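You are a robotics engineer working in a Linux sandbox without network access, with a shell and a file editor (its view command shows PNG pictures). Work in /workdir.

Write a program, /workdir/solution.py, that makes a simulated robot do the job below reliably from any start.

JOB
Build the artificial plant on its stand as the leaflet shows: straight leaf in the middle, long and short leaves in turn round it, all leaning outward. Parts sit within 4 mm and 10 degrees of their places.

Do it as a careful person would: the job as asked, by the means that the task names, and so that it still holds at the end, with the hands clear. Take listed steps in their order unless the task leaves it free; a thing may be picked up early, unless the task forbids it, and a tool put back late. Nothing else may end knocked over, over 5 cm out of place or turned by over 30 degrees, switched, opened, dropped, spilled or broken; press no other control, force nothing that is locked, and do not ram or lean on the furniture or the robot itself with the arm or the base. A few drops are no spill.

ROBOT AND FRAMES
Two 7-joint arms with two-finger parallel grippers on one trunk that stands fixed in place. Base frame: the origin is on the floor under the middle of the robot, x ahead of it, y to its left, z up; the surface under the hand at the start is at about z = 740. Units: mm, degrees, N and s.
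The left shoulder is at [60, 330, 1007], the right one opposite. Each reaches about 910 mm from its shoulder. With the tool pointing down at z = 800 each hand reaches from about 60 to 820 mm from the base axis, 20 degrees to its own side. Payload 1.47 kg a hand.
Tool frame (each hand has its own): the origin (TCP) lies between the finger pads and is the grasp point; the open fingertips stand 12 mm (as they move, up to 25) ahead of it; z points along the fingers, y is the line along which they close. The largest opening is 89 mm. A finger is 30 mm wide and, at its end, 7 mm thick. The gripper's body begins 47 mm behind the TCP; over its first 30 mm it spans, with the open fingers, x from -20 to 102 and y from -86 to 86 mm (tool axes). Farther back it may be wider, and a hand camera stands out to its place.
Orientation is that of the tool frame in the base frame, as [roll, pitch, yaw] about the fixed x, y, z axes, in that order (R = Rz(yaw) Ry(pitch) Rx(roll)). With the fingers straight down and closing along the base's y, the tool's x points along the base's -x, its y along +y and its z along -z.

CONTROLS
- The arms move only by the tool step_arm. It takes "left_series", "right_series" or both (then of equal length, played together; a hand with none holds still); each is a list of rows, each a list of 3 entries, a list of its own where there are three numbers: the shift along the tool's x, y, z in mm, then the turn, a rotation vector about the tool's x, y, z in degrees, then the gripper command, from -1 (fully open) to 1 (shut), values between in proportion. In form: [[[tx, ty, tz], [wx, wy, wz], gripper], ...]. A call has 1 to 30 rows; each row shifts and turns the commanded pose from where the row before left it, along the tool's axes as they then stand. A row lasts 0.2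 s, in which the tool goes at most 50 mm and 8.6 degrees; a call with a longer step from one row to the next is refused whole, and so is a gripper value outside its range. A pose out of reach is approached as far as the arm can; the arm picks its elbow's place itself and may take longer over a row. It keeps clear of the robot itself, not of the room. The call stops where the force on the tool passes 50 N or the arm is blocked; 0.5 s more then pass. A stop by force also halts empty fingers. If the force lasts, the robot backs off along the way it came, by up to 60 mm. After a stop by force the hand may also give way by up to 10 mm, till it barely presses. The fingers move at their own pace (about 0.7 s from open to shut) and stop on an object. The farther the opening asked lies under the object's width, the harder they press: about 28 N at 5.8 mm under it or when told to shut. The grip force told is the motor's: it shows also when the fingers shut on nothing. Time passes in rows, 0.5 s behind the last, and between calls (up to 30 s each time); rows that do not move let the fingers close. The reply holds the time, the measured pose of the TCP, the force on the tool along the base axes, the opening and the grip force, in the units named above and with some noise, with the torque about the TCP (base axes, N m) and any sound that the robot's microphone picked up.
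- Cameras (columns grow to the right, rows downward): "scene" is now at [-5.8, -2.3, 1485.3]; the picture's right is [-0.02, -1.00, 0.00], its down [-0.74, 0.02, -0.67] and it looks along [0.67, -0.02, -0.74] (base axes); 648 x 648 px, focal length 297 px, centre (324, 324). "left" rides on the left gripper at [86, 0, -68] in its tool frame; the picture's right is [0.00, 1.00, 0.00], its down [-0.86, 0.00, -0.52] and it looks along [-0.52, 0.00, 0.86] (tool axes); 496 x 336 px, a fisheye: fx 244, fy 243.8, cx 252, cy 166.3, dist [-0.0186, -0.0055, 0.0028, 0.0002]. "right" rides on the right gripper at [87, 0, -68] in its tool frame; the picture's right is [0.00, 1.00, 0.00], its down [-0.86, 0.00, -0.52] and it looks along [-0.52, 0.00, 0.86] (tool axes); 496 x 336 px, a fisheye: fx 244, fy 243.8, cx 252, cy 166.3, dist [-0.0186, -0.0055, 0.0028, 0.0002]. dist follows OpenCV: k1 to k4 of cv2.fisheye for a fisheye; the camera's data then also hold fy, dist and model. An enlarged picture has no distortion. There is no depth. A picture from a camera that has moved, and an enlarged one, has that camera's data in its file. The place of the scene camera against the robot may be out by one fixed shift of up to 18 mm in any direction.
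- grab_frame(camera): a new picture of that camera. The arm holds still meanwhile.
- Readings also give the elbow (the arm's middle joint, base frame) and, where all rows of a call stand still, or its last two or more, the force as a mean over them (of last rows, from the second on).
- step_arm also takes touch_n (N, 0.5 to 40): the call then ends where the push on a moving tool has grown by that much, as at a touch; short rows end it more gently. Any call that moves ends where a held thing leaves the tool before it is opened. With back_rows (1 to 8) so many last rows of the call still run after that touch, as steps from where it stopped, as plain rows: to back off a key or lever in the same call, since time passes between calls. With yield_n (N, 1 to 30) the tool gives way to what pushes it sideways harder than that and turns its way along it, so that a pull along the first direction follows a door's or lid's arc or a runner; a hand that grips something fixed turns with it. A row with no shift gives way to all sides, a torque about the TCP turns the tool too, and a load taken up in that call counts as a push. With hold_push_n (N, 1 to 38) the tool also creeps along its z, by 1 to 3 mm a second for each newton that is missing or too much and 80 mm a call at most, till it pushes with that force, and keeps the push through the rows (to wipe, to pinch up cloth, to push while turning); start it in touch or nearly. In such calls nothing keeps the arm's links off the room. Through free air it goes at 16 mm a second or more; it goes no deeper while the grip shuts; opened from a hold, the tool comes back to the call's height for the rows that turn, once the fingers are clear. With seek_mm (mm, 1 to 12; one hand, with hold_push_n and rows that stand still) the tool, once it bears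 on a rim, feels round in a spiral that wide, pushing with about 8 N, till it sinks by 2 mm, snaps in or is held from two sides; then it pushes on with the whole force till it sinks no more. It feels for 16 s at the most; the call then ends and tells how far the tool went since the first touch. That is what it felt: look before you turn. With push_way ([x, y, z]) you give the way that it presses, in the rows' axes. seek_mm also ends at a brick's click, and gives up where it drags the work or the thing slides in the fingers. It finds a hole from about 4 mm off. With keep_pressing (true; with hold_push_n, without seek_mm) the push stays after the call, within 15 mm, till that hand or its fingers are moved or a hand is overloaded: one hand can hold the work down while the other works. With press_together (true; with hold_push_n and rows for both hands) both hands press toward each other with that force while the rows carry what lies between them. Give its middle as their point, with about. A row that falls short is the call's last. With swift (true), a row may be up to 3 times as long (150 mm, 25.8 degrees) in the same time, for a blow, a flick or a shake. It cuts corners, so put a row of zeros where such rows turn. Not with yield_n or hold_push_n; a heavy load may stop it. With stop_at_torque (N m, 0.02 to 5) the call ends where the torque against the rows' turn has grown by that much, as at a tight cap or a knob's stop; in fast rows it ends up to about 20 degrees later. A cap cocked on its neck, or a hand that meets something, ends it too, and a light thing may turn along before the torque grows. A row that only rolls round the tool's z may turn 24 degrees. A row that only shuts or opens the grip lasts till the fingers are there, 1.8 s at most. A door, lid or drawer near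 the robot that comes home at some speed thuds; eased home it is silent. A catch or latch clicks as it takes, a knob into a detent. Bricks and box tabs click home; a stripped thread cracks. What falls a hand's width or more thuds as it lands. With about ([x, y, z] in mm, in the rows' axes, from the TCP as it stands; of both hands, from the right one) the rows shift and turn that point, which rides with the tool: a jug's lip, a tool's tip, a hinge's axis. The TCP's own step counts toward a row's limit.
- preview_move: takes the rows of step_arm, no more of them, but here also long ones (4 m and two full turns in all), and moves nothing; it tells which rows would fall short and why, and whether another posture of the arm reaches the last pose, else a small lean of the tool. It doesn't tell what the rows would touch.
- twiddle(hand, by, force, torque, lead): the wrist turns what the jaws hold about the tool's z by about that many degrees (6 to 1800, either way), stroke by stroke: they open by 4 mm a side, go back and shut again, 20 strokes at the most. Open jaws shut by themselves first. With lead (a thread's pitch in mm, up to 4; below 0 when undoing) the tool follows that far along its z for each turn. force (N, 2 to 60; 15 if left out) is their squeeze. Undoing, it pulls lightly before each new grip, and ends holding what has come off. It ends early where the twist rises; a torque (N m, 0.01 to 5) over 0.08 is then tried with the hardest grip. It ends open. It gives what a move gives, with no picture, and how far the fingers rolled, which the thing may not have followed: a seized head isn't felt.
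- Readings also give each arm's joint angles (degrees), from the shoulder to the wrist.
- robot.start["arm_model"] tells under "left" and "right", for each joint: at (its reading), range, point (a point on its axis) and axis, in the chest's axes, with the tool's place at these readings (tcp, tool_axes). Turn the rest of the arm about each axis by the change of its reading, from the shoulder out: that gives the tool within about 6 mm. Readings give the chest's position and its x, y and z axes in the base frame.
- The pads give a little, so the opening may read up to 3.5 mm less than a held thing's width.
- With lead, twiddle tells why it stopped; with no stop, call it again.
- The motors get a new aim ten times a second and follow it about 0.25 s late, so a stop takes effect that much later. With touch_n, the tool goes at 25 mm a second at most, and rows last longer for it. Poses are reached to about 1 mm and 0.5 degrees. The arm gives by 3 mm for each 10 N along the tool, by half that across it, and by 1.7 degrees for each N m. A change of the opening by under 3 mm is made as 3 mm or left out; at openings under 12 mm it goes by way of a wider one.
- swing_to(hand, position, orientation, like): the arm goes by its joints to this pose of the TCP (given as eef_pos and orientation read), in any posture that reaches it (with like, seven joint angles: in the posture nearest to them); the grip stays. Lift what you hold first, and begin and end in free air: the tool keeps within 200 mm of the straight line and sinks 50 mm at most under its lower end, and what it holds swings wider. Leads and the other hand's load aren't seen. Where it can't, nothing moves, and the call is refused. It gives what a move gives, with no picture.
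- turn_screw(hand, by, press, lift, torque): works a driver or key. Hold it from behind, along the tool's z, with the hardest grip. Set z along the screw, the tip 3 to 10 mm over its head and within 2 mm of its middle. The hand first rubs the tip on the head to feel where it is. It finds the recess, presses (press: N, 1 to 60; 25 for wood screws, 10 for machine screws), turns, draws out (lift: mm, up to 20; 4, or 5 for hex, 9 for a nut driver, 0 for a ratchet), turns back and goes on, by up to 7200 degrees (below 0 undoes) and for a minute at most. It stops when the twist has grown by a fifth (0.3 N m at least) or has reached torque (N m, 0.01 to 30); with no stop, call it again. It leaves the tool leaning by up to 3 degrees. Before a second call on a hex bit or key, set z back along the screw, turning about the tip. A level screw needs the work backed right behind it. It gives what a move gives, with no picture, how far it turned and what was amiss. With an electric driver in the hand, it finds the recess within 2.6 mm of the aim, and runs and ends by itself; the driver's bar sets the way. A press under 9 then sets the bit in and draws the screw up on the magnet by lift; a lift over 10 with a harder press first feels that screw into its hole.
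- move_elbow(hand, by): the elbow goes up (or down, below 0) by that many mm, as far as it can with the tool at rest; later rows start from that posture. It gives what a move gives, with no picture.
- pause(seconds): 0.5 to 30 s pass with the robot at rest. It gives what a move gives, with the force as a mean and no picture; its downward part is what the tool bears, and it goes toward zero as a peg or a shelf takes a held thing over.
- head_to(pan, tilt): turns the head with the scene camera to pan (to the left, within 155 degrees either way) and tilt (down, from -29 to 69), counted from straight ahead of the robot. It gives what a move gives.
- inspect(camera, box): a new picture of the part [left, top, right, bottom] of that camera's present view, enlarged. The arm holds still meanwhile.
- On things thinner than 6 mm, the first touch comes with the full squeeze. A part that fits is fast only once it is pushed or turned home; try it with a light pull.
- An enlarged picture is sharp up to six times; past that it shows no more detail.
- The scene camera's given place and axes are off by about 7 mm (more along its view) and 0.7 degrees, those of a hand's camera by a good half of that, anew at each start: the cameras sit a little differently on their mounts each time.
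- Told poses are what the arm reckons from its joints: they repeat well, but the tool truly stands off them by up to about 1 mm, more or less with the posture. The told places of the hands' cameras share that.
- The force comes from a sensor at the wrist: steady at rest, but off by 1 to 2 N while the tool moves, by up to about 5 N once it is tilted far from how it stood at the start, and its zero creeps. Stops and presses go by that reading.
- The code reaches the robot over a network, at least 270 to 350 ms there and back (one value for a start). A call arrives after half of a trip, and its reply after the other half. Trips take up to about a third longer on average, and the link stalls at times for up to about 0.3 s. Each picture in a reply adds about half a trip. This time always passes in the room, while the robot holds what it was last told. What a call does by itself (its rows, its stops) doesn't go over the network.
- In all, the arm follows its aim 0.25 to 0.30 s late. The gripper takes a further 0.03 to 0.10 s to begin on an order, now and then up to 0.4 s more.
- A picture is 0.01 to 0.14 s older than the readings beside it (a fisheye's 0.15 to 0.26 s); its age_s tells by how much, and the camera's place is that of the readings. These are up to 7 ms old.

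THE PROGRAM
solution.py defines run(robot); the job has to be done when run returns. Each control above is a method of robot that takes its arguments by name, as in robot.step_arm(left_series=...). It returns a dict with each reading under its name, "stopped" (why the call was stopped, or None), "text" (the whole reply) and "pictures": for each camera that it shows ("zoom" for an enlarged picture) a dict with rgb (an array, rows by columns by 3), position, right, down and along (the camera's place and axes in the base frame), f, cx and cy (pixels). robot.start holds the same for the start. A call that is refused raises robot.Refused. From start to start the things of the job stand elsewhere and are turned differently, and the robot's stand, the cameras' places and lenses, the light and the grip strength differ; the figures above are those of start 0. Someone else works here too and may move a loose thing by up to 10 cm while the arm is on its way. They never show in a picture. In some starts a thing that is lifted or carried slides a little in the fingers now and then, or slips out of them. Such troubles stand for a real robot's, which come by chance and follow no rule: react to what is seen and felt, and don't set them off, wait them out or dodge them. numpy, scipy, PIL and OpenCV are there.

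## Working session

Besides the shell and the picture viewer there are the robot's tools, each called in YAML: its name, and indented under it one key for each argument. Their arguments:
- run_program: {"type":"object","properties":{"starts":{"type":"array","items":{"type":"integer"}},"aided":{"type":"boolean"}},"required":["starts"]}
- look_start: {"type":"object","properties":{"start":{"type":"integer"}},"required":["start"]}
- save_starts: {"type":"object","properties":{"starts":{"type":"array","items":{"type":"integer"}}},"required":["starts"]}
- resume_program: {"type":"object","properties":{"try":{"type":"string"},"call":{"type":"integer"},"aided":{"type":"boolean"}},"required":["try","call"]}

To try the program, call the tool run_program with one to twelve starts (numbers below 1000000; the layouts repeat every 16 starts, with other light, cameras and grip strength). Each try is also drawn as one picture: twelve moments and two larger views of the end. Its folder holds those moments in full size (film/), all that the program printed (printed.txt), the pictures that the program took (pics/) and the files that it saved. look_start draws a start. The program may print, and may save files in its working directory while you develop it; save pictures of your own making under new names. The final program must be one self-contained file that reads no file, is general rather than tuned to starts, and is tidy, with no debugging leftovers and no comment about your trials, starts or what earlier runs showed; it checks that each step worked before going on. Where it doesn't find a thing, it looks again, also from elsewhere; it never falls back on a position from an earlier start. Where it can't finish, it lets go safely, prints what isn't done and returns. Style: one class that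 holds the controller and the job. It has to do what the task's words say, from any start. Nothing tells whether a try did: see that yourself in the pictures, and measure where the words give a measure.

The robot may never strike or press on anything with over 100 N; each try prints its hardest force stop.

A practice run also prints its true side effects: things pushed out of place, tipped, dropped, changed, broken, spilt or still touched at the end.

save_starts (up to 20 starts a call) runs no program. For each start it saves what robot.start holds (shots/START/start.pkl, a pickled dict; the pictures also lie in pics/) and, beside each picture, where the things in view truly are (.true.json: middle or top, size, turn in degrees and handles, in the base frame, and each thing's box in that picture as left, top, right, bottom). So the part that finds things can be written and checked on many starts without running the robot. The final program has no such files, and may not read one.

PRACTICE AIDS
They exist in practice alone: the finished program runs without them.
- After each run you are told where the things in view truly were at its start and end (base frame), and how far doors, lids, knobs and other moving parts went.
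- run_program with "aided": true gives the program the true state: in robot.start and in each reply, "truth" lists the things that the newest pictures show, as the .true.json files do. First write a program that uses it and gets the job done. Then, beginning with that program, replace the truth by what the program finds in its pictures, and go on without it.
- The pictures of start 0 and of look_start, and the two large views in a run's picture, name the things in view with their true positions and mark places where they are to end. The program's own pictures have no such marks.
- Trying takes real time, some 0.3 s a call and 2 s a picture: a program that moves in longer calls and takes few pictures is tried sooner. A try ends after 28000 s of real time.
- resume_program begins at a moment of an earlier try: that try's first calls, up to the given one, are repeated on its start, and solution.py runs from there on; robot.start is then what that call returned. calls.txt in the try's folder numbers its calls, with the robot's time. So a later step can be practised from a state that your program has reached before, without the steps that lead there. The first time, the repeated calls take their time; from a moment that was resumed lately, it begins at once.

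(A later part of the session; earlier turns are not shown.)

run_program:
  starts: [49,52,56,62,63,64,66,65,68,72,78,79]

```text
start 49: the program ran to its end; ended at 1718 s after 746 calls; force stops 0; side effects: none; picture: runs/028_start49/film.png
truly, at the start (base frame, mm): three-legged plant stand middle [647.0, 0.0, 774.0], turned -90.0 degrees; clay pot middle [494.0, 178.0, 789.0], turned -73.0 degrees; cement weight middle [424.0, 344.0, 766.0], turned 175.0 degrees; pebble disc middle [526.0, -216.0, 761.0], turned 160.0 degrees; long leaf middle [726.0, -113.0, 748.0], turned 81.0 degrees; short leaf middle [671.0, 345.0, 751.0], turned -34.0 degrees; long leaf middle [596.0, -226.0, 760.0], turned -60.0 degrees; short leaf middle [811.0, 281.0, 751.0], turned 172.0 degrees; long leaf middle [494.0, -324.0, 746.0], turned -113.0 degrees; short leaf middle [778.0, 85.0, 751.0], turned -166.0 degrees; straight leaf middle [743.0, -429.0, 745.0], turned -89.0 degrees; short leaf rack middle [757.0, 261.0, 754.0], turned -99.0 degrees
truly, at the end (base frame, mm): three-legged plant stand middle [340.0, -4.0, 774.0], turned -70.0 degrees; clay pot middle [352.0, 1.0, 830.0], turned -82.0 degrees; cement weight middle [352.0, 2.0, 813.0], turned 149.0 degrees; pebble disc middle [352.0, 0.0, 864.0], turned -130.0 degrees; long leaf middle [394.0, -36.0, 936.0], turned 50.0 degrees; short leaf middle [342.0, -55.0, 914.0], turned -10.0 degrees; long leaf middle [361.0, 55.0, 936.0], turned 170.0 degrees; short leaf middle [406.0, 20.0, 914.0], turned 110.0 degrees; long leaf middle [300.0, -19.0, 936.0], turned -70.0 degrees; short leaf middle [307.0, 38.0, 914.0], turned -130.0 degrees; straight leaf middle [352.0, 0.0, 967.0],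 turned 50.0 degrees
Looking again: the weight slipped out.
The plant is built.

start 52: the program ran to its end; ended at 1526 s after 648 calls; force stops 0; side effects: none; picture: runs/028_start52/film.png
truly, at the start (base frame, mm): three-legged plant stand middle [700.0, 99.0, 774.0], turned -96.0 degrees; clay pot middle [542.0, 300.0, 789.0], turned 11.0 degrees; cement weight middle [533.0, 520.0, 766.0], turned -146.0 degrees; pebble disc middle [466.0, -163.0, 761.0], turned -19.0 degrees; long leaf middle [603.0, -38.0, 748.0], turned -119.0 degrees; short leaf middle [679.0, 543.0, 751.0], turned -103.0 degrees; long leaf middle [803.0, -144.0, 746.0], turned -165.0 degrees; short leaf middle [690.0, 384.0, 751.0], turned 157.0 degrees; long leaf middle [720.0, -352.0, 748.0], turned -48.0 degrees; short leaf middle [757.0, 154.0, 746.0], turned 44.0 degrees; straight leaf middle [585.0, -315.0, 745.0], turned 6.0 degrees; long leaf rack middle [725.0, -170.0, 754.0], turned -90.0 degrees
truly, at the end (base frame, mm): three-legged plant stand middle [338.0, -4.0, 774.0], turned -76.0 degrees; clay pot middle [351.0, 0.0, 830.0], turned 11.0 degrees; cement weight middle [352.0, 0.0, 813.0], turned -171.0 degrees; pebble disc middle [351.0, 0.0, 864.0], turned -17.0 degrees; long leaf middle [367.0, 53.0, 936.0], turned 163.0 degrees; short leaf middle [312.0, 43.0, 914.0], turned -137.0 degrees; long leaf middle [389.0, -41.0, 936.0], turned 43.0 degrees; short leaf middle [334.0, -55.0, 914.0], turned -17.0 degrees; long leaf middle [297.0, -13.0, 936.0], turned -77.0 degrees; short leaf middle [406.0, 12.0, 914.0], turned 103.0 degrees; straight leaf middle [351.0, 0.0, 967.0], turned 43.0 degrees
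The plant is built.

start 56: the program ran to its end; ended at 2007 s after 821 calls; force stops 0; side effects: none; picture: runs/028_start56/film.png
truly, at the start (base frame, mm): three-legged plant stand middle [645.0, -29.0, 774.0], turned -7.0 degrees; clay pot middle [624.0, 144.0, 789.0], turned 83.0 degrees; cement weight middle [468.0, 283.0, 766.0], turned -26.0 degrees; pebble disc middle [541.0, -188.0, 761.0], turned -1.0 degrees; long leaf middle [709.0, -147.0, 748.0], turned -119.0 degrees; short leaf middle [706.0, 420.0, 751.0], turned -138.0 degrees; long leaf middle [657.0, -205.0, 748.0], turned 48.0 degrees; short leaf middle [716.0, 188.0, 796.0], turned -66.0 degrees; long leaf middle [676.0, -501.0, 748.0], turned 74.0 degrees; short leaf middle [819.0, -9.0, 751.0], turned 139.0 degrees; straight leaf middle [870.0, -419.0, 745.0], turned 126.0 degrees
truly, at the end (base frame, mm): three-legged plant stand middle [365.0, -12.0, 774.0], turned 13.0 degrees; clay pot middle [363.0, 0.0, 830.0], turned 8.0 degrees; cement weight middle [364.0, 0.0, 813.0], turned -78.0 degrees; pebble disc middle [362.0, 0.0, 864.0], turned 13.0 degrees; long leaf middle [374.0, -54.0, 936.0], turned 13.0 degrees; short leaf middle [417.0, -16.0, 914.0], turned 73.0 degrees; long leaf middle [403.0, 38.0, 936.0], turned 133.0 degrees; short leaf middle [350.0, 57.0, 914.0], turned -167.0 degrees; long leaf middle [309.0, 17.0, 936.0], turned -107.0 degrees; short leaf middle [321.0, -38.0, 914.0], turned -47.0 degrees; straight leaf middle [363.0, 0.0, 967.0], turned -107.0 degrees
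Looking again: the long leaf 2 slipped out.
Looking again: the straight leaf 1 was not brought to its place.
The plant is built.

start 62: the program ran to its end; ended at 1624 s after 646 calls; force stops 0; side effects: none; picture: runs/028_start62/film.png
truly, at the start (base frame, mm): three-legged plant stand middle [588.0, 28.0, 774.0], turned -38.0 degrees; clay pot middle [616.0, 230.0, 789.0], turned -90.0 degrees; cement weight middle [458.0, 292.0, 766.0], turned 58.0 degrees; pebble disc middle [541.0, -155.0, 761.0], turned 88.0 degrees; long leaf middle [773.0, -58.0, 748.0], turned -168.0 degrees; short leaf middle [653.0, 380.0, 751.0], turned -37.0 degrees; long leaf middle [615.0, -306.0, 750.0], turned 133.0 degrees; short leaf middle [779.0, 324.0, 814.0], turned 80.0 degrees; long leaf middle [513.0, -260.0, 748.0], turned -91.0 degrees; short leaf middle [761.0, 134.0, 751.0], turned 121.0 degrees; straight leaf middle [558.0, -365.0, 745.0], turned -19.0 degrees
truly, at the end (base frame, mm): three-legged plant stand middle [346.0, -12.0, 774.0], turned -18.0 degrees; clay pot middle [351.0, 0.0, 830.0], turned 178.0 degrees; cement weight middle [353.0, 0.0, 813.0], turned 31.0 degrees; pebble disc middle [351.0, 0.0, 864.0], turned 43.0 degrees; long leaf middle [313.0, 41.0, 936.0], turned -137.0 degrees; short leaf middle [368.0, 56.0, 914.0], turned 163.0 degrees; long leaf middle [334.0, -52.0, 936.0], turned -17.0 degrees; short leaf middle [295.0, -12.0, 914.0], turned -78.0 degrees; long leaf middle [402.0, 12.0, 936.0], turned 103.0 degrees; short leaf middle [390.0, -43.0, 914.0], turned 43.0 degrees; straight leaf middle [351.0, 0.0, 967.0], turned 102.0 degrees
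The plant is built.

start 63: the program ran to its end; ended at 1643 s after 710 calls; force stops 0; side effects: none; picture: runs/028_start63/film.png
truly, at the start (base frame, mm): three-legged plant stand middle [517.0, 102.0, 774.0], turned 145.0 degrees; clay pot middle [528.0, 357.0, 789.0], turned -94.0 degrees; cement weight middle [585.0, 563.0, 766.0], turned -91.0 degrees; pebble disc middle [472.0, -95.0, 761.0], turned 61.0 degrees; long leaf middle [670.0, -100.0, 748.0], turned 176.0 degrees; short leaf middle [659.0, 391.0, 751.0], turned -20.0 degrees; long leaf middle [772.0, -161.0, 836.0], turned 92.0 degrees; short leaf middle [697.0, 378.0, 751.0], turned -7.0 degrees; long leaf middle [811.0, -250.0, 762.0], turned 91.0 degrees; short leaf middle [735.0, 197.0, 751.0], turned 76.0 degrees; straight leaf middle [622.0, -311.0, 745.0], turned -9.0 degrees
truly, at the end (base frame, mm): three-legged plant stand middle [361.0, 27.0, 774.0], turned 125.0 degrees; clay pot middle [351.0, 20.0, 830.0], turned -133.0 degrees; cement weight middle [350.0, 18.0, 813.0], turned 141.0 degrees; pebble disc middle [350.0, 21.0, 864.0], turned 68.0 degrees; long leaf middle [357.0, -34.0, 936.0], turned 8.0 degrees; short leaf middle [341.0, 78.0, 914.0], turned -172.0 degrees; long leaf middle [299.0, 42.0, 936.0], turned -112.0 degrees; short leaf middle [304.0, -15.0, 914.0], turned -52.0 degrees; long leaf middle [393.0, 55.0, 936.0], turned 128.0 degrees; short leaf middle [404.0, -2.0, 914.0], turned 68.0 degrees; straight leaf middle [350.0, 21.0, 967.0], turned 128.0 degrees
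Looking again: the fingers missed the pot.
The plant is built.

start 64: the program ran to its end; ended at 1837 s after 694 calls; force stops 0; side effects: none; picture: runs/028_start64/film.png
truly, at the start (base frame, mm): three-legged plant stand middle [705.0, -63.0, 774.0], turned -90.0 degrees; clay pot middle [679.0, 103.0, 789.0], turned 15.0 degrees; cement weight middle [525.0, 340.0, 766.0], turned -4.0 degrees; pebble disc middle [537.0, -179.0, 761.0], turned 92.0 degrees; long leaf middle [713.0, -238.0, 748.0], turned -25.0 degrees; short leaf middle [664.0, 306.0, 751.0], turned 99.0 degrees; long leaf middle [681.0, -372.0, 746.0], turned -32.0 degrees; short leaf middle [919.0, 213.0, 751.0], turned 178.0 degrees; long leaf middle [759.0, -462.0, 748.0], turned -108.0 degrees; short leaf middle [487.0, 29.0, 751.0], turned 87.0 degrees; straight leaf middle [900.0, -493.0, 745.0], turned -32.0 degrees; short leaf rack middle [805.0, 185.0, 754.0], turned -90.0 degrees
truly, at the end (base frame, mm): three-legged plant stand middle [351.0, 4.0, 774.0], turned -110.0 degrees; clay pot middle [363.0, 1.0, 830.0], turned -49.0 degrees; cement weight middle [363.0, 2.0, 813.0], turned -41.0 degrees; pebble disc middle [362.0, 0.0, 864.0], turned 129.0 degrees; long leaf middle [371.0, -54.0, 936.0], turned 9.0 degrees; short leaf middle [353.0, 58.0, 914.0], turned -171.0 degrees; long leaf middle [405.0, 35.0, 936.0], turned 129.0 degrees; short leaf middle [417.0, -20.0, 914.0], turned 69.0 degrees; long leaf middle [310.0, 20.0, 936.0], turned -111.0 degrees; short leaf middle [317.0, -36.0, 914.0], turned -51.0 degrees; straight leaf middle [362.0, 0.0, 967.0], turned 129.0 degrees
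The plant is built.

start 66: the program ran to its end; ended at 2352 s after 977 calls; force stops 0; side effects: none; picture: runs/028_start66/film.png
truly, at the start (base frame, mm): three-legged plant stand middle [676.0, -34.0, 774.0], turned 144.0 degrees; clay pot middle [620.0, 190.0, 789.0], turned -90.0 degrees; cement weight middle [559.0, 356.0, 766.0], turned -159.0 degrees; pebble disc middle [524.0, -225.0, 761.0], turned -174.0 degrees; long leaf middle [480.0, 28.0, 748.0], turned -19.0 degrees; short leaf middle [742.0, 427.0, 751.0], turned 173.0 degrees; long leaf middle [786.0, -216.0, 746.0], turned 175.0 degrees; short leaf middle [773.0, 235.0, 814.0], turned 90.0 degrees; long leaf middle [693.0, -367.0, 755.0], turned -155.0 degrees; short leaf middle [701.0, 144.0, 751.0], turned 18.0 degrees; straight leaf middle [790.0, -396.0, 745.0], turned 120.0 degrees
truly, at the end (base frame, mm): three-legged plant stand middle [361.0, 8.0, 774.0], turned 124.0 degrees; clay pot middle [350.0, 1.0, 830.0], turned -161.0 degrees; cement weight middle [349.0, 2.0, 813.0], turned -157.0 degrees; pebble disc middle [349.0, 2.0, 864.0], turned -116.0 degrees; long leaf middle [300.0, 26.0, 936.0], turned -116.0 degrees; short leaf middle [402.0, -23.0, 914.0], turned 64.0 degrees; long leaf middle [354.0, -53.0, 936.0], turned 4.0 degrees; short leaf middle [302.0, -31.0, 914.0], turned -56.0 degrees; long leaf middle [395.0, 33.0, 936.0], turned 124.0 degrees; short leaf middle [345.0, 60.0, 914.0], turned -176.0 degrees; straight leaf middle [349.0, 2.0, 967.0], turned 124.0 degrees
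Looking again: the weight slipped out.
Looking again: the short leaf 1 was not brought to the other hand.
Looking again: the long leaf 2 was not brought to the other hand.
The plant is built.

start 65: the program ran to its end; ended at 1554 s after 658 calls; force stops 0; side effects: none; picture: runs/028_start65/film.png
truly, at the start (base frame, mm): three-legged plant stand middle [647.0, 0.0, 774.0], turned -90.0 degrees; clay pot middle [494.0, 178.0, 789.0], turned -73.0 degrees; cement weight middle [424.0, 344.0, 766.0], turned 175.0 degrees; pebble disc middle [526.0, -216.0, 761.0], turned 160.0 degrees; long leaf middle [726.0, -113.0, 748.0], turned 81.0 degrees; short leaf middle [671.0, 345.0, 751.0], turned -34.0 degrees; long leaf middle [596.0, -226.0, 760.0], turned -60.0 degrees; short leaf middle [811.0, 281.0, 751.0], turned 172.0 degrees; long leaf middle [494.0, -324.0, 746.0], turned -113.0 degrees; short leaf middle [778.0, 85.0, 751.0], turned -166.0 degrees; straight leaf middle [743.0, -429.0, 745.0], turned -89.0 degrees; long leaf rack middle [725.0, -270.0, 754.0], turned -90.0 degrees
truly, at the end (base frame, mm): three-legged plant stand middle [337.0, 2.0, 774.0], turned -110.0 degrees; clay pot middle [348.0, -2.0, 830.0], turned -78.0 degrees; cement weight middle [349.0, 0.0, 813.0], turned 77.0 degrees; pebble disc middle [347.0, -2.0, 864.0], turned -170.0 degrees; long leaf middle [295.0, 17.0, 936.0], turned -110.0 degrees; short leaf middle [337.0, 56.0, 914.0], turned -170.0 degrees; long leaf middle [357.0, -56.0, 936.0], turned 10.0 degrees; short leaf middle [303.0, -39.0, 914.0], turned -50.0 degrees; long leaf middle [390.0, 34.0, 936.0], turned 130.0 degrees; short leaf middle [401.0, -22.0, 914.0],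 turned 70.0 degrees; straight leaf middle [347.0, -2.0, 967.0], turned 130.0 degrees
The plant is built.

start 68: the program ran to its end; ended at 1631 s after 703 calls; force stops 0; side effects: none; picture: runs/028_start68/film.png
truly, at the start (base frame, mm): three-legged plant stand middle [700.0, 99.0, 774.0], turned -96.0 degrees; clay pot middle [541.0, 300.0, 789.0], turned 11.0 degrees; cement weight middle [533.0, 520.0, 766.0], turned -146.0 degrees; pebble disc middle [466.0, -163.0, 761.0], turned -19.0 degrees; long leaf middle [603.0, -38.0, 748.0], turned -119.0 degrees; short leaf middle [679.0, 543.0, 751.0], turned -103.0 degrees; long leaf middle [803.0, -144.0, 746.0], turned -165.0 degrees; short leaf middle [690.0, 385.0, 751.0], turned 157.0 degrees; long leaf middle [720.0, -352.0, 748.0], turned -48.0 degrees; short leaf middle [757.0, 154.0, 746.0], turned 44.0 degrees; straight leaf middle [585.0, -315.0, 745.0], turned 6.0 degrees
truly, at the end (base frame, mm): three-legged plant stand middle [338.0, -4.0, 774.0], turned -77.0 degrees; clay pot middle [351.0, 0.0, 830.0], turned 7.0 degrees; cement weight middle [351.0, 0.0, 813.0], turned 83.0 degrees; pebble disc middle [351.0, 0.0, 864.0], turned -17.0 degrees; long leaf middle [367.0, 53.0, 936.0], turned 163.0 degrees; short leaf middle [311.0, 42.0, 914.0], turned -137.0 degrees; long leaf middle [389.0, -40.0, 936.0], turned 43.0 degrees; short leaf middle [335.0, -55.0, 914.0], turned -15.0 degrees; long leaf middle [297.0, -13.0, 936.0], turned -77.0 degrees; short leaf middle [407.0, 13.0, 914.0], turned 103.0 degrees; straight leaf middle [351.0, 0.0, 967.0], turned 43.0 degrees
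Looking again: the weight is not where it was thought to be.
The plant is built.

start 72: the program ran to its end; ended at 1753 s after 741 calls; force stops 0; side effects: none; picture: runs/028_start72/film.png
truly, at the start (base frame, mm): three-legged plant stand middle [645.0, -29.0, 774.0], turned -7.0 degrees; clay pot middle [624.0, 144.0, 789.0], turned 83.0 degrees; cement weight middle [468.0, 283.0, 766.0], turned -26.0 degrees; pebble disc middle [541.0, -188.0, 761.0], turned -1.0 degrees; long leaf middle [709.0, -147.0, 748.0], turned -119.0 degrees; short leaf middle [706.0, 420.0, 751.0], turned -138.0 degrees; long leaf middle [657.0, -205.0, 748.0], turned 48.0 degrees; short leaf middle [716.0, 188.0, 796.0], turned -66.0 degrees; long leaf middle [676.0, -501.0, 748.0], turned 74.0 degrees; short leaf middle [819.0, -9.0, 751.0], turned 139.0 degrees; straight leaf middle [870.0, -419.0, 745.0], turned 126.0 degrees; long leaf rack middle [768.0, -321.0, 754.0], turned -94.0 degrees
truly, at the end (base frame, mm): three-legged plant stand middle [365.0, -14.0, 774.0], turned 13.0 degrees; clay pot middle [362.0, 0.0, 830.0], turned 6.0 degrees; cement weight middle [363.0, 1.0, 813.0], turned -7.0 degrees; pebble disc middle [361.0, 0.0, 864.0], turned 13.0 degrees; long leaf middle [308.0, 16.0, 936.0], turned -107.0 degrees; short leaf middle [348.0, 57.0, 914.0], turned -167.0 degrees; long leaf middle [401.0, 39.0, 936.0], turned 134.0 degrees; short leaf middle [415.0, -16.0, 914.0], turned 73.0 degrees; long leaf middle [374.0, -53.0, 936.0], turned 14.0 degrees; short leaf middle [320.0, -39.0, 914.0], turned -46.0 degrees; straight leaf middle [361.0, 1.0, 967.0], turned 14.0 degrees
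Looking again: the weight has moved.
The plant is built.

start 78: the program ran to its end; ended at 1625 s after 670 calls; force stops 0; side effects: none; picture: runs/028_start78/film.png
truly, at the start (base frame, mm): three-legged plant stand middle [588.0, 28.0, 774.0], turned -38.0 degrees; clay pot middle [616.0, 230.0, 789.0], turned -90.0 degrees; cement weight middle [458.0, 292.0, 766.0], turned 58.0 degrees; pebble disc middle [541.0, -155.0, 761.0], turned 88.0 degrees; long leaf middle [773.0, -58.0, 748.0], turned -168.0 degrees; short leaf middle [653.0, 380.0, 751.0], turned -37.0 degrees; long leaf middle [615.0, -306.0, 750.0], turned 133.0 degrees; short leaf middle [779.0, 324.0, 814.0], turned 80.0 degrees; long leaf middle [513.0, -260.0, 748.0], turned -91.0 degrees; short leaf middle [761.0, 134.0, 751.0], turned 121.0 degrees; straight leaf middle [558.0, -365.0, 745.0], turned -19.0 degrees; long leaf rack middle [724.0, -229.0, 754.0], turned -100.0 degrees
truly, at the end (base frame, mm): three-legged plant stand middle [347.0, -12.0, 774.0], turned -17.0 degrees; clay pot middle [352.0, -1.0, 830.0], turned 175.0 degrees; cement weight middle [352.0, 0.0, 813.0], turned 34.0 degrees; pebble disc middle [351.0, 0.0, 864.0], turned 102.0 degrees; long leaf middle [314.0, 40.0, 936.0], turned -138.0 degrees; short leaf middle [369.0, 55.0, 914.0], turned 162.0 degrees; long leaf middle [335.0, -51.0, 936.0], turned -18.0 degrees; short leaf middle [294.0, -13.0, 914.0], turned -78.0 degrees; long leaf middle [405.0, 12.0, 936.0], turned 102.0 degrees; short leaf middle [390.0, -43.0, 914.0], turned 42.0 degrees; straight leaf middle [351.0, 0.0, 967.0], turned 103.0 degrees
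The plant is built.

start 79: the program ran to its end; ended at 1719 s after 708 calls; force stops 0; side effects: none; picture: runs/028_start79/film.png
truly, at the start (base frame, mm): three-legged plant stand middle [517.0, 102.0, 774.0], turned 145.0 degrees; clay pot middle [528.0, 357.0, 789.0], turned -94.0 degrees; cement weight middle [585.0, 563.0, 766.0], turned -91.0 degrees; pebble disc middle [472.0, -95.0, 761.0], turned 61.0 degrees; long leaf middle [670.0, -100.0, 748.0], turned 176.0 degrees; short leaf middle [659.0, 391.0, 751.0], turned -20.0 degrees; long leaf middle [772.0, -161.0, 836.0], turned 92.0 degrees; short leaf middle [697.0, 378.0, 751.0], turned -7.0 degrees; long leaf middle [811.0, -250.0, 762.0], turned 91.0 degrees; short leaf middle [735.0, 197.0, 751.0], turned 76.0 degrees; straight leaf middle [622.0, -311.0, 745.0], turned -9.0 degrees
truly, at the end (base frame, mm): three-legged plant stand middle [360.0, 24.0, 774.0], turned 125.0 degrees; clay pot middle [350.0, 16.0, 830.0], turned -130.0 degrees; cement weight middle [352.0, 15.0, 813.0], turned -125.0 degrees; pebble disc middle [350.0, 16.0, 864.0], turned 65.0 degrees; long leaf middle [354.0, -39.0, 936.0], turned 5.0 degrees; short leaf middle [344.0, 74.0, 914.0], turned -175.0 degrees; long leaf middle [300.0, 39.0, 936.0], turned -116.0 degrees; short leaf middle [302.0, -17.0, 914.0], turned -55.0 degrees; long leaf middle [395.0, 48.0, 936.0], turned 125.0 degrees; short leaf middle [403.0, -8.0, 914.0], turned 65.0 degrees; straight leaf middle [350.0, 16.0, 967.0], turned 125.0 degrees
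Looking again: the long leaf 2 was not brought to its place.
The plant is built.
```

```bash
cd /workdir; for s in 49 56 63 66 68 72 79; do echo "-- $s"; dev/lg 028_start$s all | grep -B2 TROUBLE | cut -c1-200; done; echo; for d in runs/027_* runs/028_*; do echo -n "$(basename $d) $(grep -c '^inserted' $d/log.txt)/$(grep -c '== push' $d/log.txt)/$(grep -c '== set_aside' $d/log.txt) maxF $(grep -o 'F \[[^]]*\]' $d/log.txt | tr -d 'F[]' | awk '{m=sqrt($1*$1+$2*$2+$3*$3); if(m>x)x=m} END{printf "%.0f",x}'); "; done
```

```text
-- 49
 #132 step l 1 [422.6 344.1 790.6] [ 32 0 -34 151 0 29 3] w 19.5 F [-0.1 -0.9 0.2] 
 #133 step l 4 [422.4 343.8 835.7] [ 30 -9 -33 149 -8 38 9] w 0.0 F [-0.3 -0.1 -0.2] stopped in row 4 (left hand): the held thing left the tool; the commanded pose is now the measured one off 0.68 0.1
TROUBLE the weight slipped out @ 133
-- 56
 #72 step r 1 [ 654.4 -114.4 770.1] [27 42 -6 93 -4 40 55] w 15.2 F [ 0.1 -0.3 4. ] 
 #73 step r 5 [ 653.8 -114.7 815.4] [27 37 -6 92 -4 45 54] w 0.0 F [-0.1 -0.3 0.6] stopped in row 5 (right hand): the held thing left the tool; the commanded pose is now the measured one off 1.58 0.39
TROUBLE the long leaf 2 slipped out @ 73
--
 #699 step l 4 [624.5 159.2 992. ] [ -3 32 0 84 56 89 -39] w 4.0 F [-0.6 -0.1 -1. ] off 0.71 0.19 
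 #700 step l 20 [ 580.8 67.3 1053.4] [ 5 26 4 81 49 90 -33] w 0.0 F [-0.7 -0.2 -1.2] stopped in row 5 (left hand): the held thing left the tool; the commanded pose is now the measured one off 434.79 4
TROUBLE the straight leaf 1 was not brought to its place @ 700
-- 63
 #97 step l 15 T [592.6 358.3 834.3] [ 14 25 -19 107 10 54 80] w 23.4 F [-0.2 -0.5 -0.1] off 0.81 0.23 
 #98 step l 1 [592.5 358.2 834.3] [ 14 25 -19 107 10 53 80] w 0.0 F [-0.3 -0.5 0. ] 
TROUBLE the fingers missed the pot @ 98
-- 66
 #146 step l 1 [557.1 356.1 790.6] [ -9 21 6 122 -4 38 7] w 19.5 F [ 1.3 -0.4 -0.7] 
 #147 step l 4 [556.9 355.8 836.1] [ -9 15 6 121 -3 44 6] w 0.0 F [ 0.6 -0.3 -0.8] stopped in row 4 (left hand): the held thing left the tool; the commanded pose is now the measured one off 1.02 0.37 
TROUBLE the weight slipped out @ 147
--
 #367 step l 6 [762.3 348.4 917.1] [ -5 47 8 59 -11 69 79] w 14.9 F [ 0.5 0. -1.7] off 0.71 0.36 
 #368 step l 8 [634.9 172.1 861.9] [-17 36 28 93 18 58 72] w 0.0 F [ 1.1 1. -0.9] stopped in row 8 (left hand): the held thing left the tool; the commanded pose is now the measured one off 0.84 0.34 S
TROUBLE the short leaf 1 was not brought to the other hand @ 368
--
meeting 1.68 [637.9 93.4 925.8] [-0. 0.7 -0.7] [ 0.1 0. -1. ] [ 13.5 25. 0. 102.1 -4. 47.9 110.6] [ 26.3 38.8 0. 80.8 57. 51.8 -13. ]
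 #607 step l 2 [501.9 10. 829. ] [ 19 24 4 116 58 50 -121] w 0.0 F [ 1.2 1.1 -1.7] stopped in row 2 (left hand): the held thing left the tool; the commanded pose is now the measured one off 0.67 0.26 
TROUBLE the long leaf 2 was not brought to the other hand @ 607
-- 68
 #150 shot 46 left
refit weight 2 0.03 [-2.1 -3.1 0. ] 2.36
TROUBLE the weight is not where it was thought to be @ 150
-- 72
 #177 shot 50 left
refit weight 1 0.01 [0.4 0.4 0. ] 0.33
TROUBLE the weight has moved @ 177
-- 79
== set_aside [long leaf 2] @ 462
 #463 step r 4 [ 742.6 -250.3 844.9] [ -5 57 25 53 -21 75 15] w 0.0 F [-0.2 0.6 -1. ] stopped in row 1 (right hand): the held thing left the tool; the commanded pose is now the measured one off 80.24 
TROUBLE the long leaf 2 was not brought to its place @ 463

027_start49 0/0/0 maxF 4; 027_start51 7/0/3 maxF 33; 027_start52 0/0/0 maxF 4; 027_start53 7/0/1 maxF 4; 027_start54 7/0/1 maxF 4; 027_start55 7/1/1 maxF 5; 027_start56 0/0/0 maxF 1; 027_start57 7/2/1 maxF 5; 027_start58 7/0/1 maxF 4; 027_start59 7/0/2 maxF 4; 027_start60 7/0/0 maxF 4; 027_start61 7/2/4 maxF 7; 028_start49 7/1/1 maxF 4; 028_start52 7/0/1 maxF 6; 028_start56 7/0/3 maxF 9; 028_start62 7/0/1 maxF 5; 028_start63 9/0/0 maxF 5; 028_start64 7/4/2 maxF 5; 028_start65 7/1/1 maxF 5; 028_start66 7/0/2 maxF 9; 028_start68 7/0/1 maxF 4; 028_start72 7/0/3 maxF 4; 028_start78 7/0/1 maxF 4; 028_start79 7/0/1 maxF 5; 
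```

```bash
cd /workdir; dev/lg 027_start51 all | awk '{ if (match($0,/F \[[^]]*\]/)) { s=substr($0,RSTART+3,RLENGTH-4); split(s,a," "); m=sqrt(a[1]^2+a[2]^2+a[3]^2); if (m>9) print NR": "substr($0,1,170) } }'; dev/lg 028_start63 | grep -n "inserted\|== insert" | head -20 | tr '\n' ' '
```

```text
1066:  #797 step l 1 [ 345.4 -5. 1067.5] [ 31 -8 18 108 1 80 127] w 3.9 F [ 0.5 1. 10.4] off 3.51 0.64 
1067:  #798 step l 1 [ 344.5 -5.6 1067.4] [ 31 -8 18 108 1 80 128] w 3.9 F [ 0.7 1.1 15.2] off 3.51 0.24 
1068:  #799 step l 1 [ 346.3 -5.6 1067.3] [ 31 -7 18 108 1 80 127] w 3.9 F [ 0.9 0.7 20.2] off 3.34 0.48 
1069:  #800 step l 1 [ 346.3 -4.1 1067.5] [ 31 -8 18 108 1 79 127] w 3.9 F [ 0.7 0.9 24.9] off 3.57 0.49 
1070:  #801 step l 1 [ 348.7 -6.6 1067. ] [ 31 -6 18 106 1 81 127] w 3.9 F [ 1.8 0.8 29.9] off 3.27 0.26 
1071:  #802 step l 1 [ 345.8 -3.1 1066.4] [ 31 -8 18 109 2 79 126] w 3.9 F [ 1.2 1.3 32. ] off 2.39 0.10 
1072:  #803 step l 1 [ 348.1 -5.1 1064.9] [ 31 -6 18 107 1 80 127] w 3.9 F [ 2.1 1.2 32.3] off 0.97 0.22 
1073:  #804 step l 1 [ 345.9 -7.1 1065. ] [ 31 -6 18 107 0 80 127] w 3.9 F [ 1.7 0.6 32.6] off 1.06 0.31 
1079:  #807 step l 1 [ 343.8 -6.5 1064.7] [ 32 -6 19 107 -1 81 129] w 3.9 F [ 1.3 -0.1 25. ] off 4.04 0.21 
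1080:  #808 step l 1 [ 343.6 -6.4 1064.7] [ 32 -6 19 107 -1 81 128] w 3.9 F [ 1.1 -0.5 19. ] off 3.94 0.50 
1081:  #809 step l 1 [ 342.8 -5.9 1064.4] [ 32 -6 19 107 -1 81 129] w 3.9 F [ 0.9 -0.9 13.6] off 4.25 0.41 
84:== insert [short leaf 1] @ 286 99:inserted -0.36 112:== insert [short leaf 3] @ 360 118:inserted 21.02 122:inserted -0.34 135:== insert [short leaf 2] @ 420 141:inserted 20.42 145:inserted -0.95 158:== insert [long leaf 2] @ 482 164:inserted -0.81 177:== insert [long leaf 1] @ 537 183:inserted -1.18 197:== insert [long leaf 3] @ 602 203:inserted -0.52 216:== insert [straight leaf 1] @ 659 225:inserted 0.96 
```

```bash
cd /workdir; dev/lg 027_start51 all | sed -n '1046,1200p' | grep -v "shot" | cut -c1-135 | awk 'NR<=62'; dev/lg 027_start51 | sed -n '/== insert \[straight/,$p' | grep "^error\|inserted" | tr '\n' ';'
```

```text
refit straight leaf 1 2 0.41 [-0.1 1.8 -1.1] 2.58
 #782 step l 1 [609.6 -55.1 913.6] [ 5 48 13 89 88 78 140] w 24.8 F [ 0.6 0.4 -0.1] off 0.70 0.12 
 #783 step l 14 T [ 601. -125.3 912.7] [ 11 51 16 84 90 71 140] w 24.8 F [0.4 0.5 0.6] off 1.75 0.11 
 #784 step l 1 [ 601.1 -125. 912.5] [ 11 51 15 84 90 71 140] w 3.9 F [0.7 0.4 0.4] 
 #785 step r 1 [ 584.2 -284.1 927.3] [ 17 18 -15 100 7 69 97] w 31.5 F [ 0.3 -0.3 -0.1] 
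 #786 step r 5 [ 592.3 -285.9 997.2] [ 17 17 -15 90 6 80 98] w 31.5 F [ 0.2 -0.8 -0.1] off 0.52 0.10 
== insert [straight leaf 1] @ 786
 #787 step r 22 [ 330.5 -499.4 1149.8] [ 7 -33 -26 113 -13 97 -16] w 31.5 F [ 0.5 -0.9 -0.6] off 0.81 0.22 
 #788 step l 10 [ 539.8 -139.7 1119.2] [ 9 38 20 81 88 86 165] w 3.9 F [0.3 0.7 0.2] off 0.17 0.26 
 #789 step l 24 [ 313.6 -58.3 1219.3] [ 36 5 21 68 1 106 134] w 3.9 F [ 1.1 0.2 -0.3] off 0.72 0.28 
 #790 step l 4 [ 346.6 -0.4 1218.6] [ 32 0 17 75 0 105 128] w 3.9 F [ 0.4 0.2 -0.2] off 1.30 0.14 
 #791 step l 10 [ 346.1 -0.7 1082.4] [ 31 -9 17 107 2 81 126] w 3.9 F [0.5 0.1 0. ] off 1.22 0.21 
 #792 step r 24 [ 448.7 -74.9 1015.9] [ 29 19 -19 93 42 104 -89] w 31.5 F [ 0.4 -0.5 0.1] off 0.86 0.09 
disc [[0.47 [-0.6 -0.6 0. ] -0.01] [0.56 [-0.6 0.2 0. ] 0.04]]
refit straight leaf 1 2 0.32 [-0.2 -0.4 5.2] 1.56
 #796 step l 2 [ 346.2 -5.6 1067.6] [ 31 -7 18 107 1 80 127] w 3.9 F [0.9 0.9 6.4] off 3.75 0.20 
 #797 step l 1 [ 345.4 -5. 1067.5] [ 31 -8 18 108 1 80 127] w 3.9 F [ 0.5 1. 10.4] off 3.51 0.64 
 #798 step l 1 [ 344.5 -5.6 1067.4] [ 31 -8 18 108 1 80 128] w 3.9 F [ 0.7 1.1 15.2] off 3.51 0.24 
 #799 step l 1 [ 346.3 -5.6 1067.3] [ 31 -7 18 108 1 80 127] w 3.9 F [ 0.9 0.7 20.2] off 3.34 0.48 
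 #800 step l 1 [ 346.3 -4.1 1067.5] [ 31 -8 18 108 1 79 127] w 3.9 F [ 0.7 0.9 24.9] off 3.57 0.49 
 #801 step l 1 [ 348.7 -6.6 1067. ] [ 31 -6 18 106 1 81 127] w 3.9 F [ 1.8 0.8 29.9] off 3.27 0.26 
 #802 step l 1 [ 345.8 -3.1 1066.4] [ 31 -8 18 109 2 79 126] w 3.9 F [ 1.2 1.3 32. ] off 2.39 0.10 
 #803 step l 1 [ 348.1 -5.1 1064.9] [ 31 -6 18 107 1 80 127] w 3.9 F [ 2.1 1.2 32.3] off 0.97 0.22 
 #804 step l 1 [ 345.9 -7.1 1065. ] [ 31 -6 18 107 0 80 127] w 3.9 F [ 1.7 0.6 32.6] off 1.06 0.31 
disc [[0.47 [-0.3 -0.4 0. ] -0.07] [0.52 [-0.1 0.6 0. ] 0.15]]
refit straight leaf 1 2 0.34 [-1.6 -4. -4.6] 1.99
error [-45. 2.3 3.8] [ 0.4 1.2 -0.3]
 #807 step l 1 [ 343.8 -6.5 1064.7] [ 32 -6 19 107 -1 81 129] w 3.9 F [ 1.3 -0.1 25. ] off 4.04 0.21 
 #808 step l 1 [ 343.6 -6.4 1064.7] [ 32 -6 19 107 -1 81 128] w 3.9 F [ 1.1 -0.5 19. ] off 3.94 0.50 
 #809 step l 1 [ 342.8 -5.9 1064.4] [ 32 -6 19 107 -1 81 129] w 3.9 F [ 0.9 -0.9 13.6] off 4.25 0.41 
 #810 step l 1 [ 345.8 -4.4 1064.5] [ 31 -6 18 107 -1 81 128] w 3.9 F [ 0.4 -0.7 7.5] off 4.31 0.26 
 #811 step l 1 [ 345.7 -7.5 1064.4] [ 32 -5 19 105 -2 82 129] w 3.9 F [ 0.6 -0.1 2.3] off 4.18 0.67 
 #812 step l 1 [ 343. -7.7 1067.1] [ 32 -6 19 106 -2 82 130] w 3.9 F [ 0.4 0.1 -0.1] off 1.53 0.46 
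 #813 step l 1 [ 345.4 -6.4 1067.7] [ 31 -6 19 106 -1 82 128] w 3.9 F [0.6 0.5 0. ] off 0.94 0.14 
disc [[0.47 [0. 0.3 0. ] -0.02] [0.49 [0.1 1.2 0. ] 0.17]]
refit straight leaf 1 2 0.35 [-0.1 -4.4 0.1] 2.40
error [-57.3 -6.9 31.6] [ 0. 2.4 -0.4]
 #816 step l 1 [ 344.7 -7.6 1068.7] [ 32 -4 20 104 -3 84 131] w 3.9 F [ 0.5 0.1 -0.2] off 0.69 0.35 
 #817 step l 1 [ 344.8 -7.7 1068.5] [ 32 -4 20 104 -3 84 131] w 3.9 F [0.1 0.2 0.3] off 0.51 0.39 
 #818 step l 1 [ 343.6 -7.2 1068. ] [ 32 -5 20 105 -3 84 130] w 3.9 F [ 0.4 -0.3 -0.2] off 0.45 0.39 
 #819 step l 1 [ 342.6 -9.6 1067.5] [ 32 -4 20 104 -4 84 131] w 3.9 F [ 0.4 -0.2 -0.1] off 0.83 0.16 
 #820 step l 1 [ 344.7 -6.5 1068.4] [ 32 -5 19 105 -2 83 130] w 3.9 F [ 0.4 0. -0.1] off 0.36 0.27 
 #821 step l 1 [ 345. -8.4 1068.6] [ 32 -4 20 104 -3 84 130] w 3.9 F [-0.1 -0.1 0. ] off 0.27 0.34 
 #822 step l 1 [ 344.6 -6.9 1068.5] [ 32 -4 20 104 -3 84 130] w 3.9 F [ 0.4 -0.3 -0.6] off 0.13 0.34 
 #823 step l 1 [ 345.8 -8.3 1068. ] [ 32 -4 20 104 -3 84 130] w 3.9 F [ 1.1 -0.2 -0.2] off 0.50 0.39 
 #824 step l 1 [ 344.2 -7.6 1068.1] [ 32 -4 20 104 -3 84 130] w 3.9 F [ 0.5 0.4 -0.1] off 0.98 0.22 
disc [[0.44 [-0. -0.1 0. ] 0.07] [0.53 [0. 0.8 0. ] 0.17]]
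refit straight leaf 1 2 0.37 [-1.5 1.2 5. ] 1.13
error [18.8 22.1 86.5] [ 0.7 -0.9 -0.3]
 #827 step l 1 [ 344.4 -6.8 1063.6] [ 32 -6 19 106 -2 82 130] w 3.9 F [0.4 0. 0.1] off 0.10 0.23 
disc [[0.46 [0.1 0. 0. ] 0.01] [0.51 [0.1 0.9 0. ] 0.14]]
refit straight leaf 1 2 0.39 [-0.1 0.7 1.5] 0.29
error [ 8.6 4.2 55.5] [ 0. -0.3 -0.2]
 #830 step l 1 [ 344.6 -6.4 1062.5] [ 32 -6 19 107 -2 81 130] w 3.9 F [0. 1.3 1.8] off 0.66 0.41 
 #831 step l 1 [ 344.9 -7.3 1061.8] [ 32 -5 20 106 -2 82 130] w 3.9 F [0.6 1.5 1.5] off 0.49 0.57 
 #832 step l 1 [ 345.9 -8.2 1062. ] [ 32 -5 19 106 -2 82 130] w 3.9 F [0.1 0.9 1.2] off 0.41 0.12 
disc [[0.48 [-0.1 -0.9 0. ] 0.10] [0.55 [-0.2 0.2 0. ] 0.23]]
refit straight leaf 1 2 0.39 [ 0.1 0.4 -0.1] 0.21
error [13.5 -0.1 38.8] [ 0.5 -0.5 -0.3]
 #835 step l 1 [ 344.7 -7.5 1062.4] [ 32 -6 19 106 -2 81 130] w 3.9 F [1.1 1.4 0.3] off 0.54 0.44 
 #836 step l 1 [ 344.2 -7.4 1062.5] [ 32 -6 19 107 -2 81 130] w 3.9 F [0.6 1. 1.7] off 0.72 0.34 
 #837 step l 1 [ 344.3 -7.1 1062.3] [ 32 -6 19 107 -2 81 130] w 3.9 F [0.7 1.3 2.4] off 0.23 0.18 
error [-45. 2.3 3.8] [ 0.4 1.2 -0.3];error [-57.3 -6.9 31.6] [ 0. 2.4 -0.4];error [18.8 22.1 86.5] [ 0.7 -0.9 -0.3];error [ 8.6 4.2 55.5] [ 0. -0.3 -0.2];error [13.5 -0.1 38.8] [ 0.5 -0.5 -0.3];error [-16.2 0.9 -26.7] [ 0.8 1.6 -0. ];error [ 31.3 1.4 108.8] [-0.1 -1.5 0.1];error [ 7.4 0.1 10.8] [-0.2 0.7 -0.1];error [-8.6 -3.5 16. ] [-0.5 -0.4 -0.2];error [ 0.1 3.2 36.7] [0. 0. 0.1];inserted -0.02;
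```

```bash
cd /workdir; export OMP_NUM_THREADS=1 OPENBLAS_NUM_THREADS=1; dev/lg 027_start51 all | sed -n '1036,1200p' | grep "shot" | tr '\n' ' '; cat dev/show.py; cat dev/ck.py
```

```text
 #780 shot 220 left  #781 shot 221 right  #793 shot 222 right  #794 shot 223 left  #795 shot 224 right  #805 shot 225 left  #806 shot 226 right  #814 shot 227 left  #815 shot 228 right  #825 shot 229 left  #826 shot 230 right  #828 shot 231 left  #829 shot 232 right  #833 shot 233 left  #834 shot 234 right  #845 shot 235 left  #846 shot 236 right  #849 shot 237 left  #850 shot 238 right  #861 shot 239 left  #862 shot 240 right  #871 shot 241 left  #872 shot 242 right  #879 shot 243 left  #880 shot 244 right  #889 shot 245 right  #893 shot 246 right # show.py run idx,idx [W] [ncols] : shots with the outlines of things as known two shots later
exec(open('/workdir/dev/off.py').read())
def loadrun(d):
    import glob
    d=sorted(glob.glob(f'/workdir/runs/{d}*'))[0]; D=pickle.load(open(d+'/shots.pkl','rb'))
    P=fresh(int(d.split('start')[-1])%16); P.white=D.get('white',P.white); P.log=print; return P,D
def restore(P,D,i,later=0,skip=None):
    S=D['shots']; z=dict(S[i]); z['rgb']=cv2.imdecode(z['rgb'],1); P.state.update(z['state']); P.mount=dict(z['mount'] if not later else S[min(i+later,len(S)-1)]['mount']); P.robot.shot=z
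    th=S[i+later]['things'] if i+later<len(S) else D['things']
    P.things={n:SimpleNamespace(kind=k,shape=SHAPES[k],T=T,hand=h,done=d,hold=inverse(P.tool(h))@T if h else None) for n,(k,T,h,d) in th.items() if k in SHAPES}
    v=P.snap(z['cam'],[0,0,1,1],list(P.things) if skip is None else skip); v.rgb=z['rgb']; return v
if __name__=='__main__' and sys.argv[0].endswith('show.py'):
    P,D=loadrun(sys.argv[1]); W=int(sys.argv[3]) if len(sys.argv)>3 else 496; nc=int(sys.argv[4]) if len(sys.argv)>4 else 4; ims=[]
    for a in sys.argv[2].split(','):
        i=int(a.rstrip('+r')); v=restore(P,D,i,a.count('+'))
        im=v.rgb[...,::-1].copy() if 'r' in a else drawing(P,v); im=cv2.resize(im,(W,W),interpolation=cv2.INTER_AREA); cv2.putText(im,a,(3,14),0,.5,(0,255,255),1); ims.append(im)
    while len(ims)%nc: ims.append(0*ims[0])
    cv2.imwrite('/tmp/s.png',np.vstack([np.hstack(ims[i:i+nc]) for i in range(0,len(ims),nc)]))
exec(open('/workdir/dev/show.py').read().split("if __name__")[0])
import glob,re
def loadck(run,call):
    d=sorted(glob.glob(f'/workdir/runs/{run}*'))[0]
    n=max(k for k in (int(re.findall(r'ck(\d+)',f)[0]) for f in glob.glob(d+'/ck*.pkl')) if k<=call)
    return pickle.load(open(f'{d}/ck{n}.pkl','rb'))
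def sheet(ims,nc=4,W=480):
    ims=[cv2.resize(im,(W,W),interpolation=cv2.INTER_AREA) for im in ims]
    while len(ims)%nc: ims.append(0*ims[0])
    cv2.imwrite('/tmp/s.png',np.vstack([np.hstack(ims[i:i+nc]) for i in range(0,len(ims),nc)]))
```

```bash
cd /workdir; export OMP_NUM_THREADS=1 OPENBLAS_NUM_THREADS=1; python dev/show.py 027_start51 223,224,225,226,224+,227,228,230 420 4 && echo ok
```

```text
ok
```

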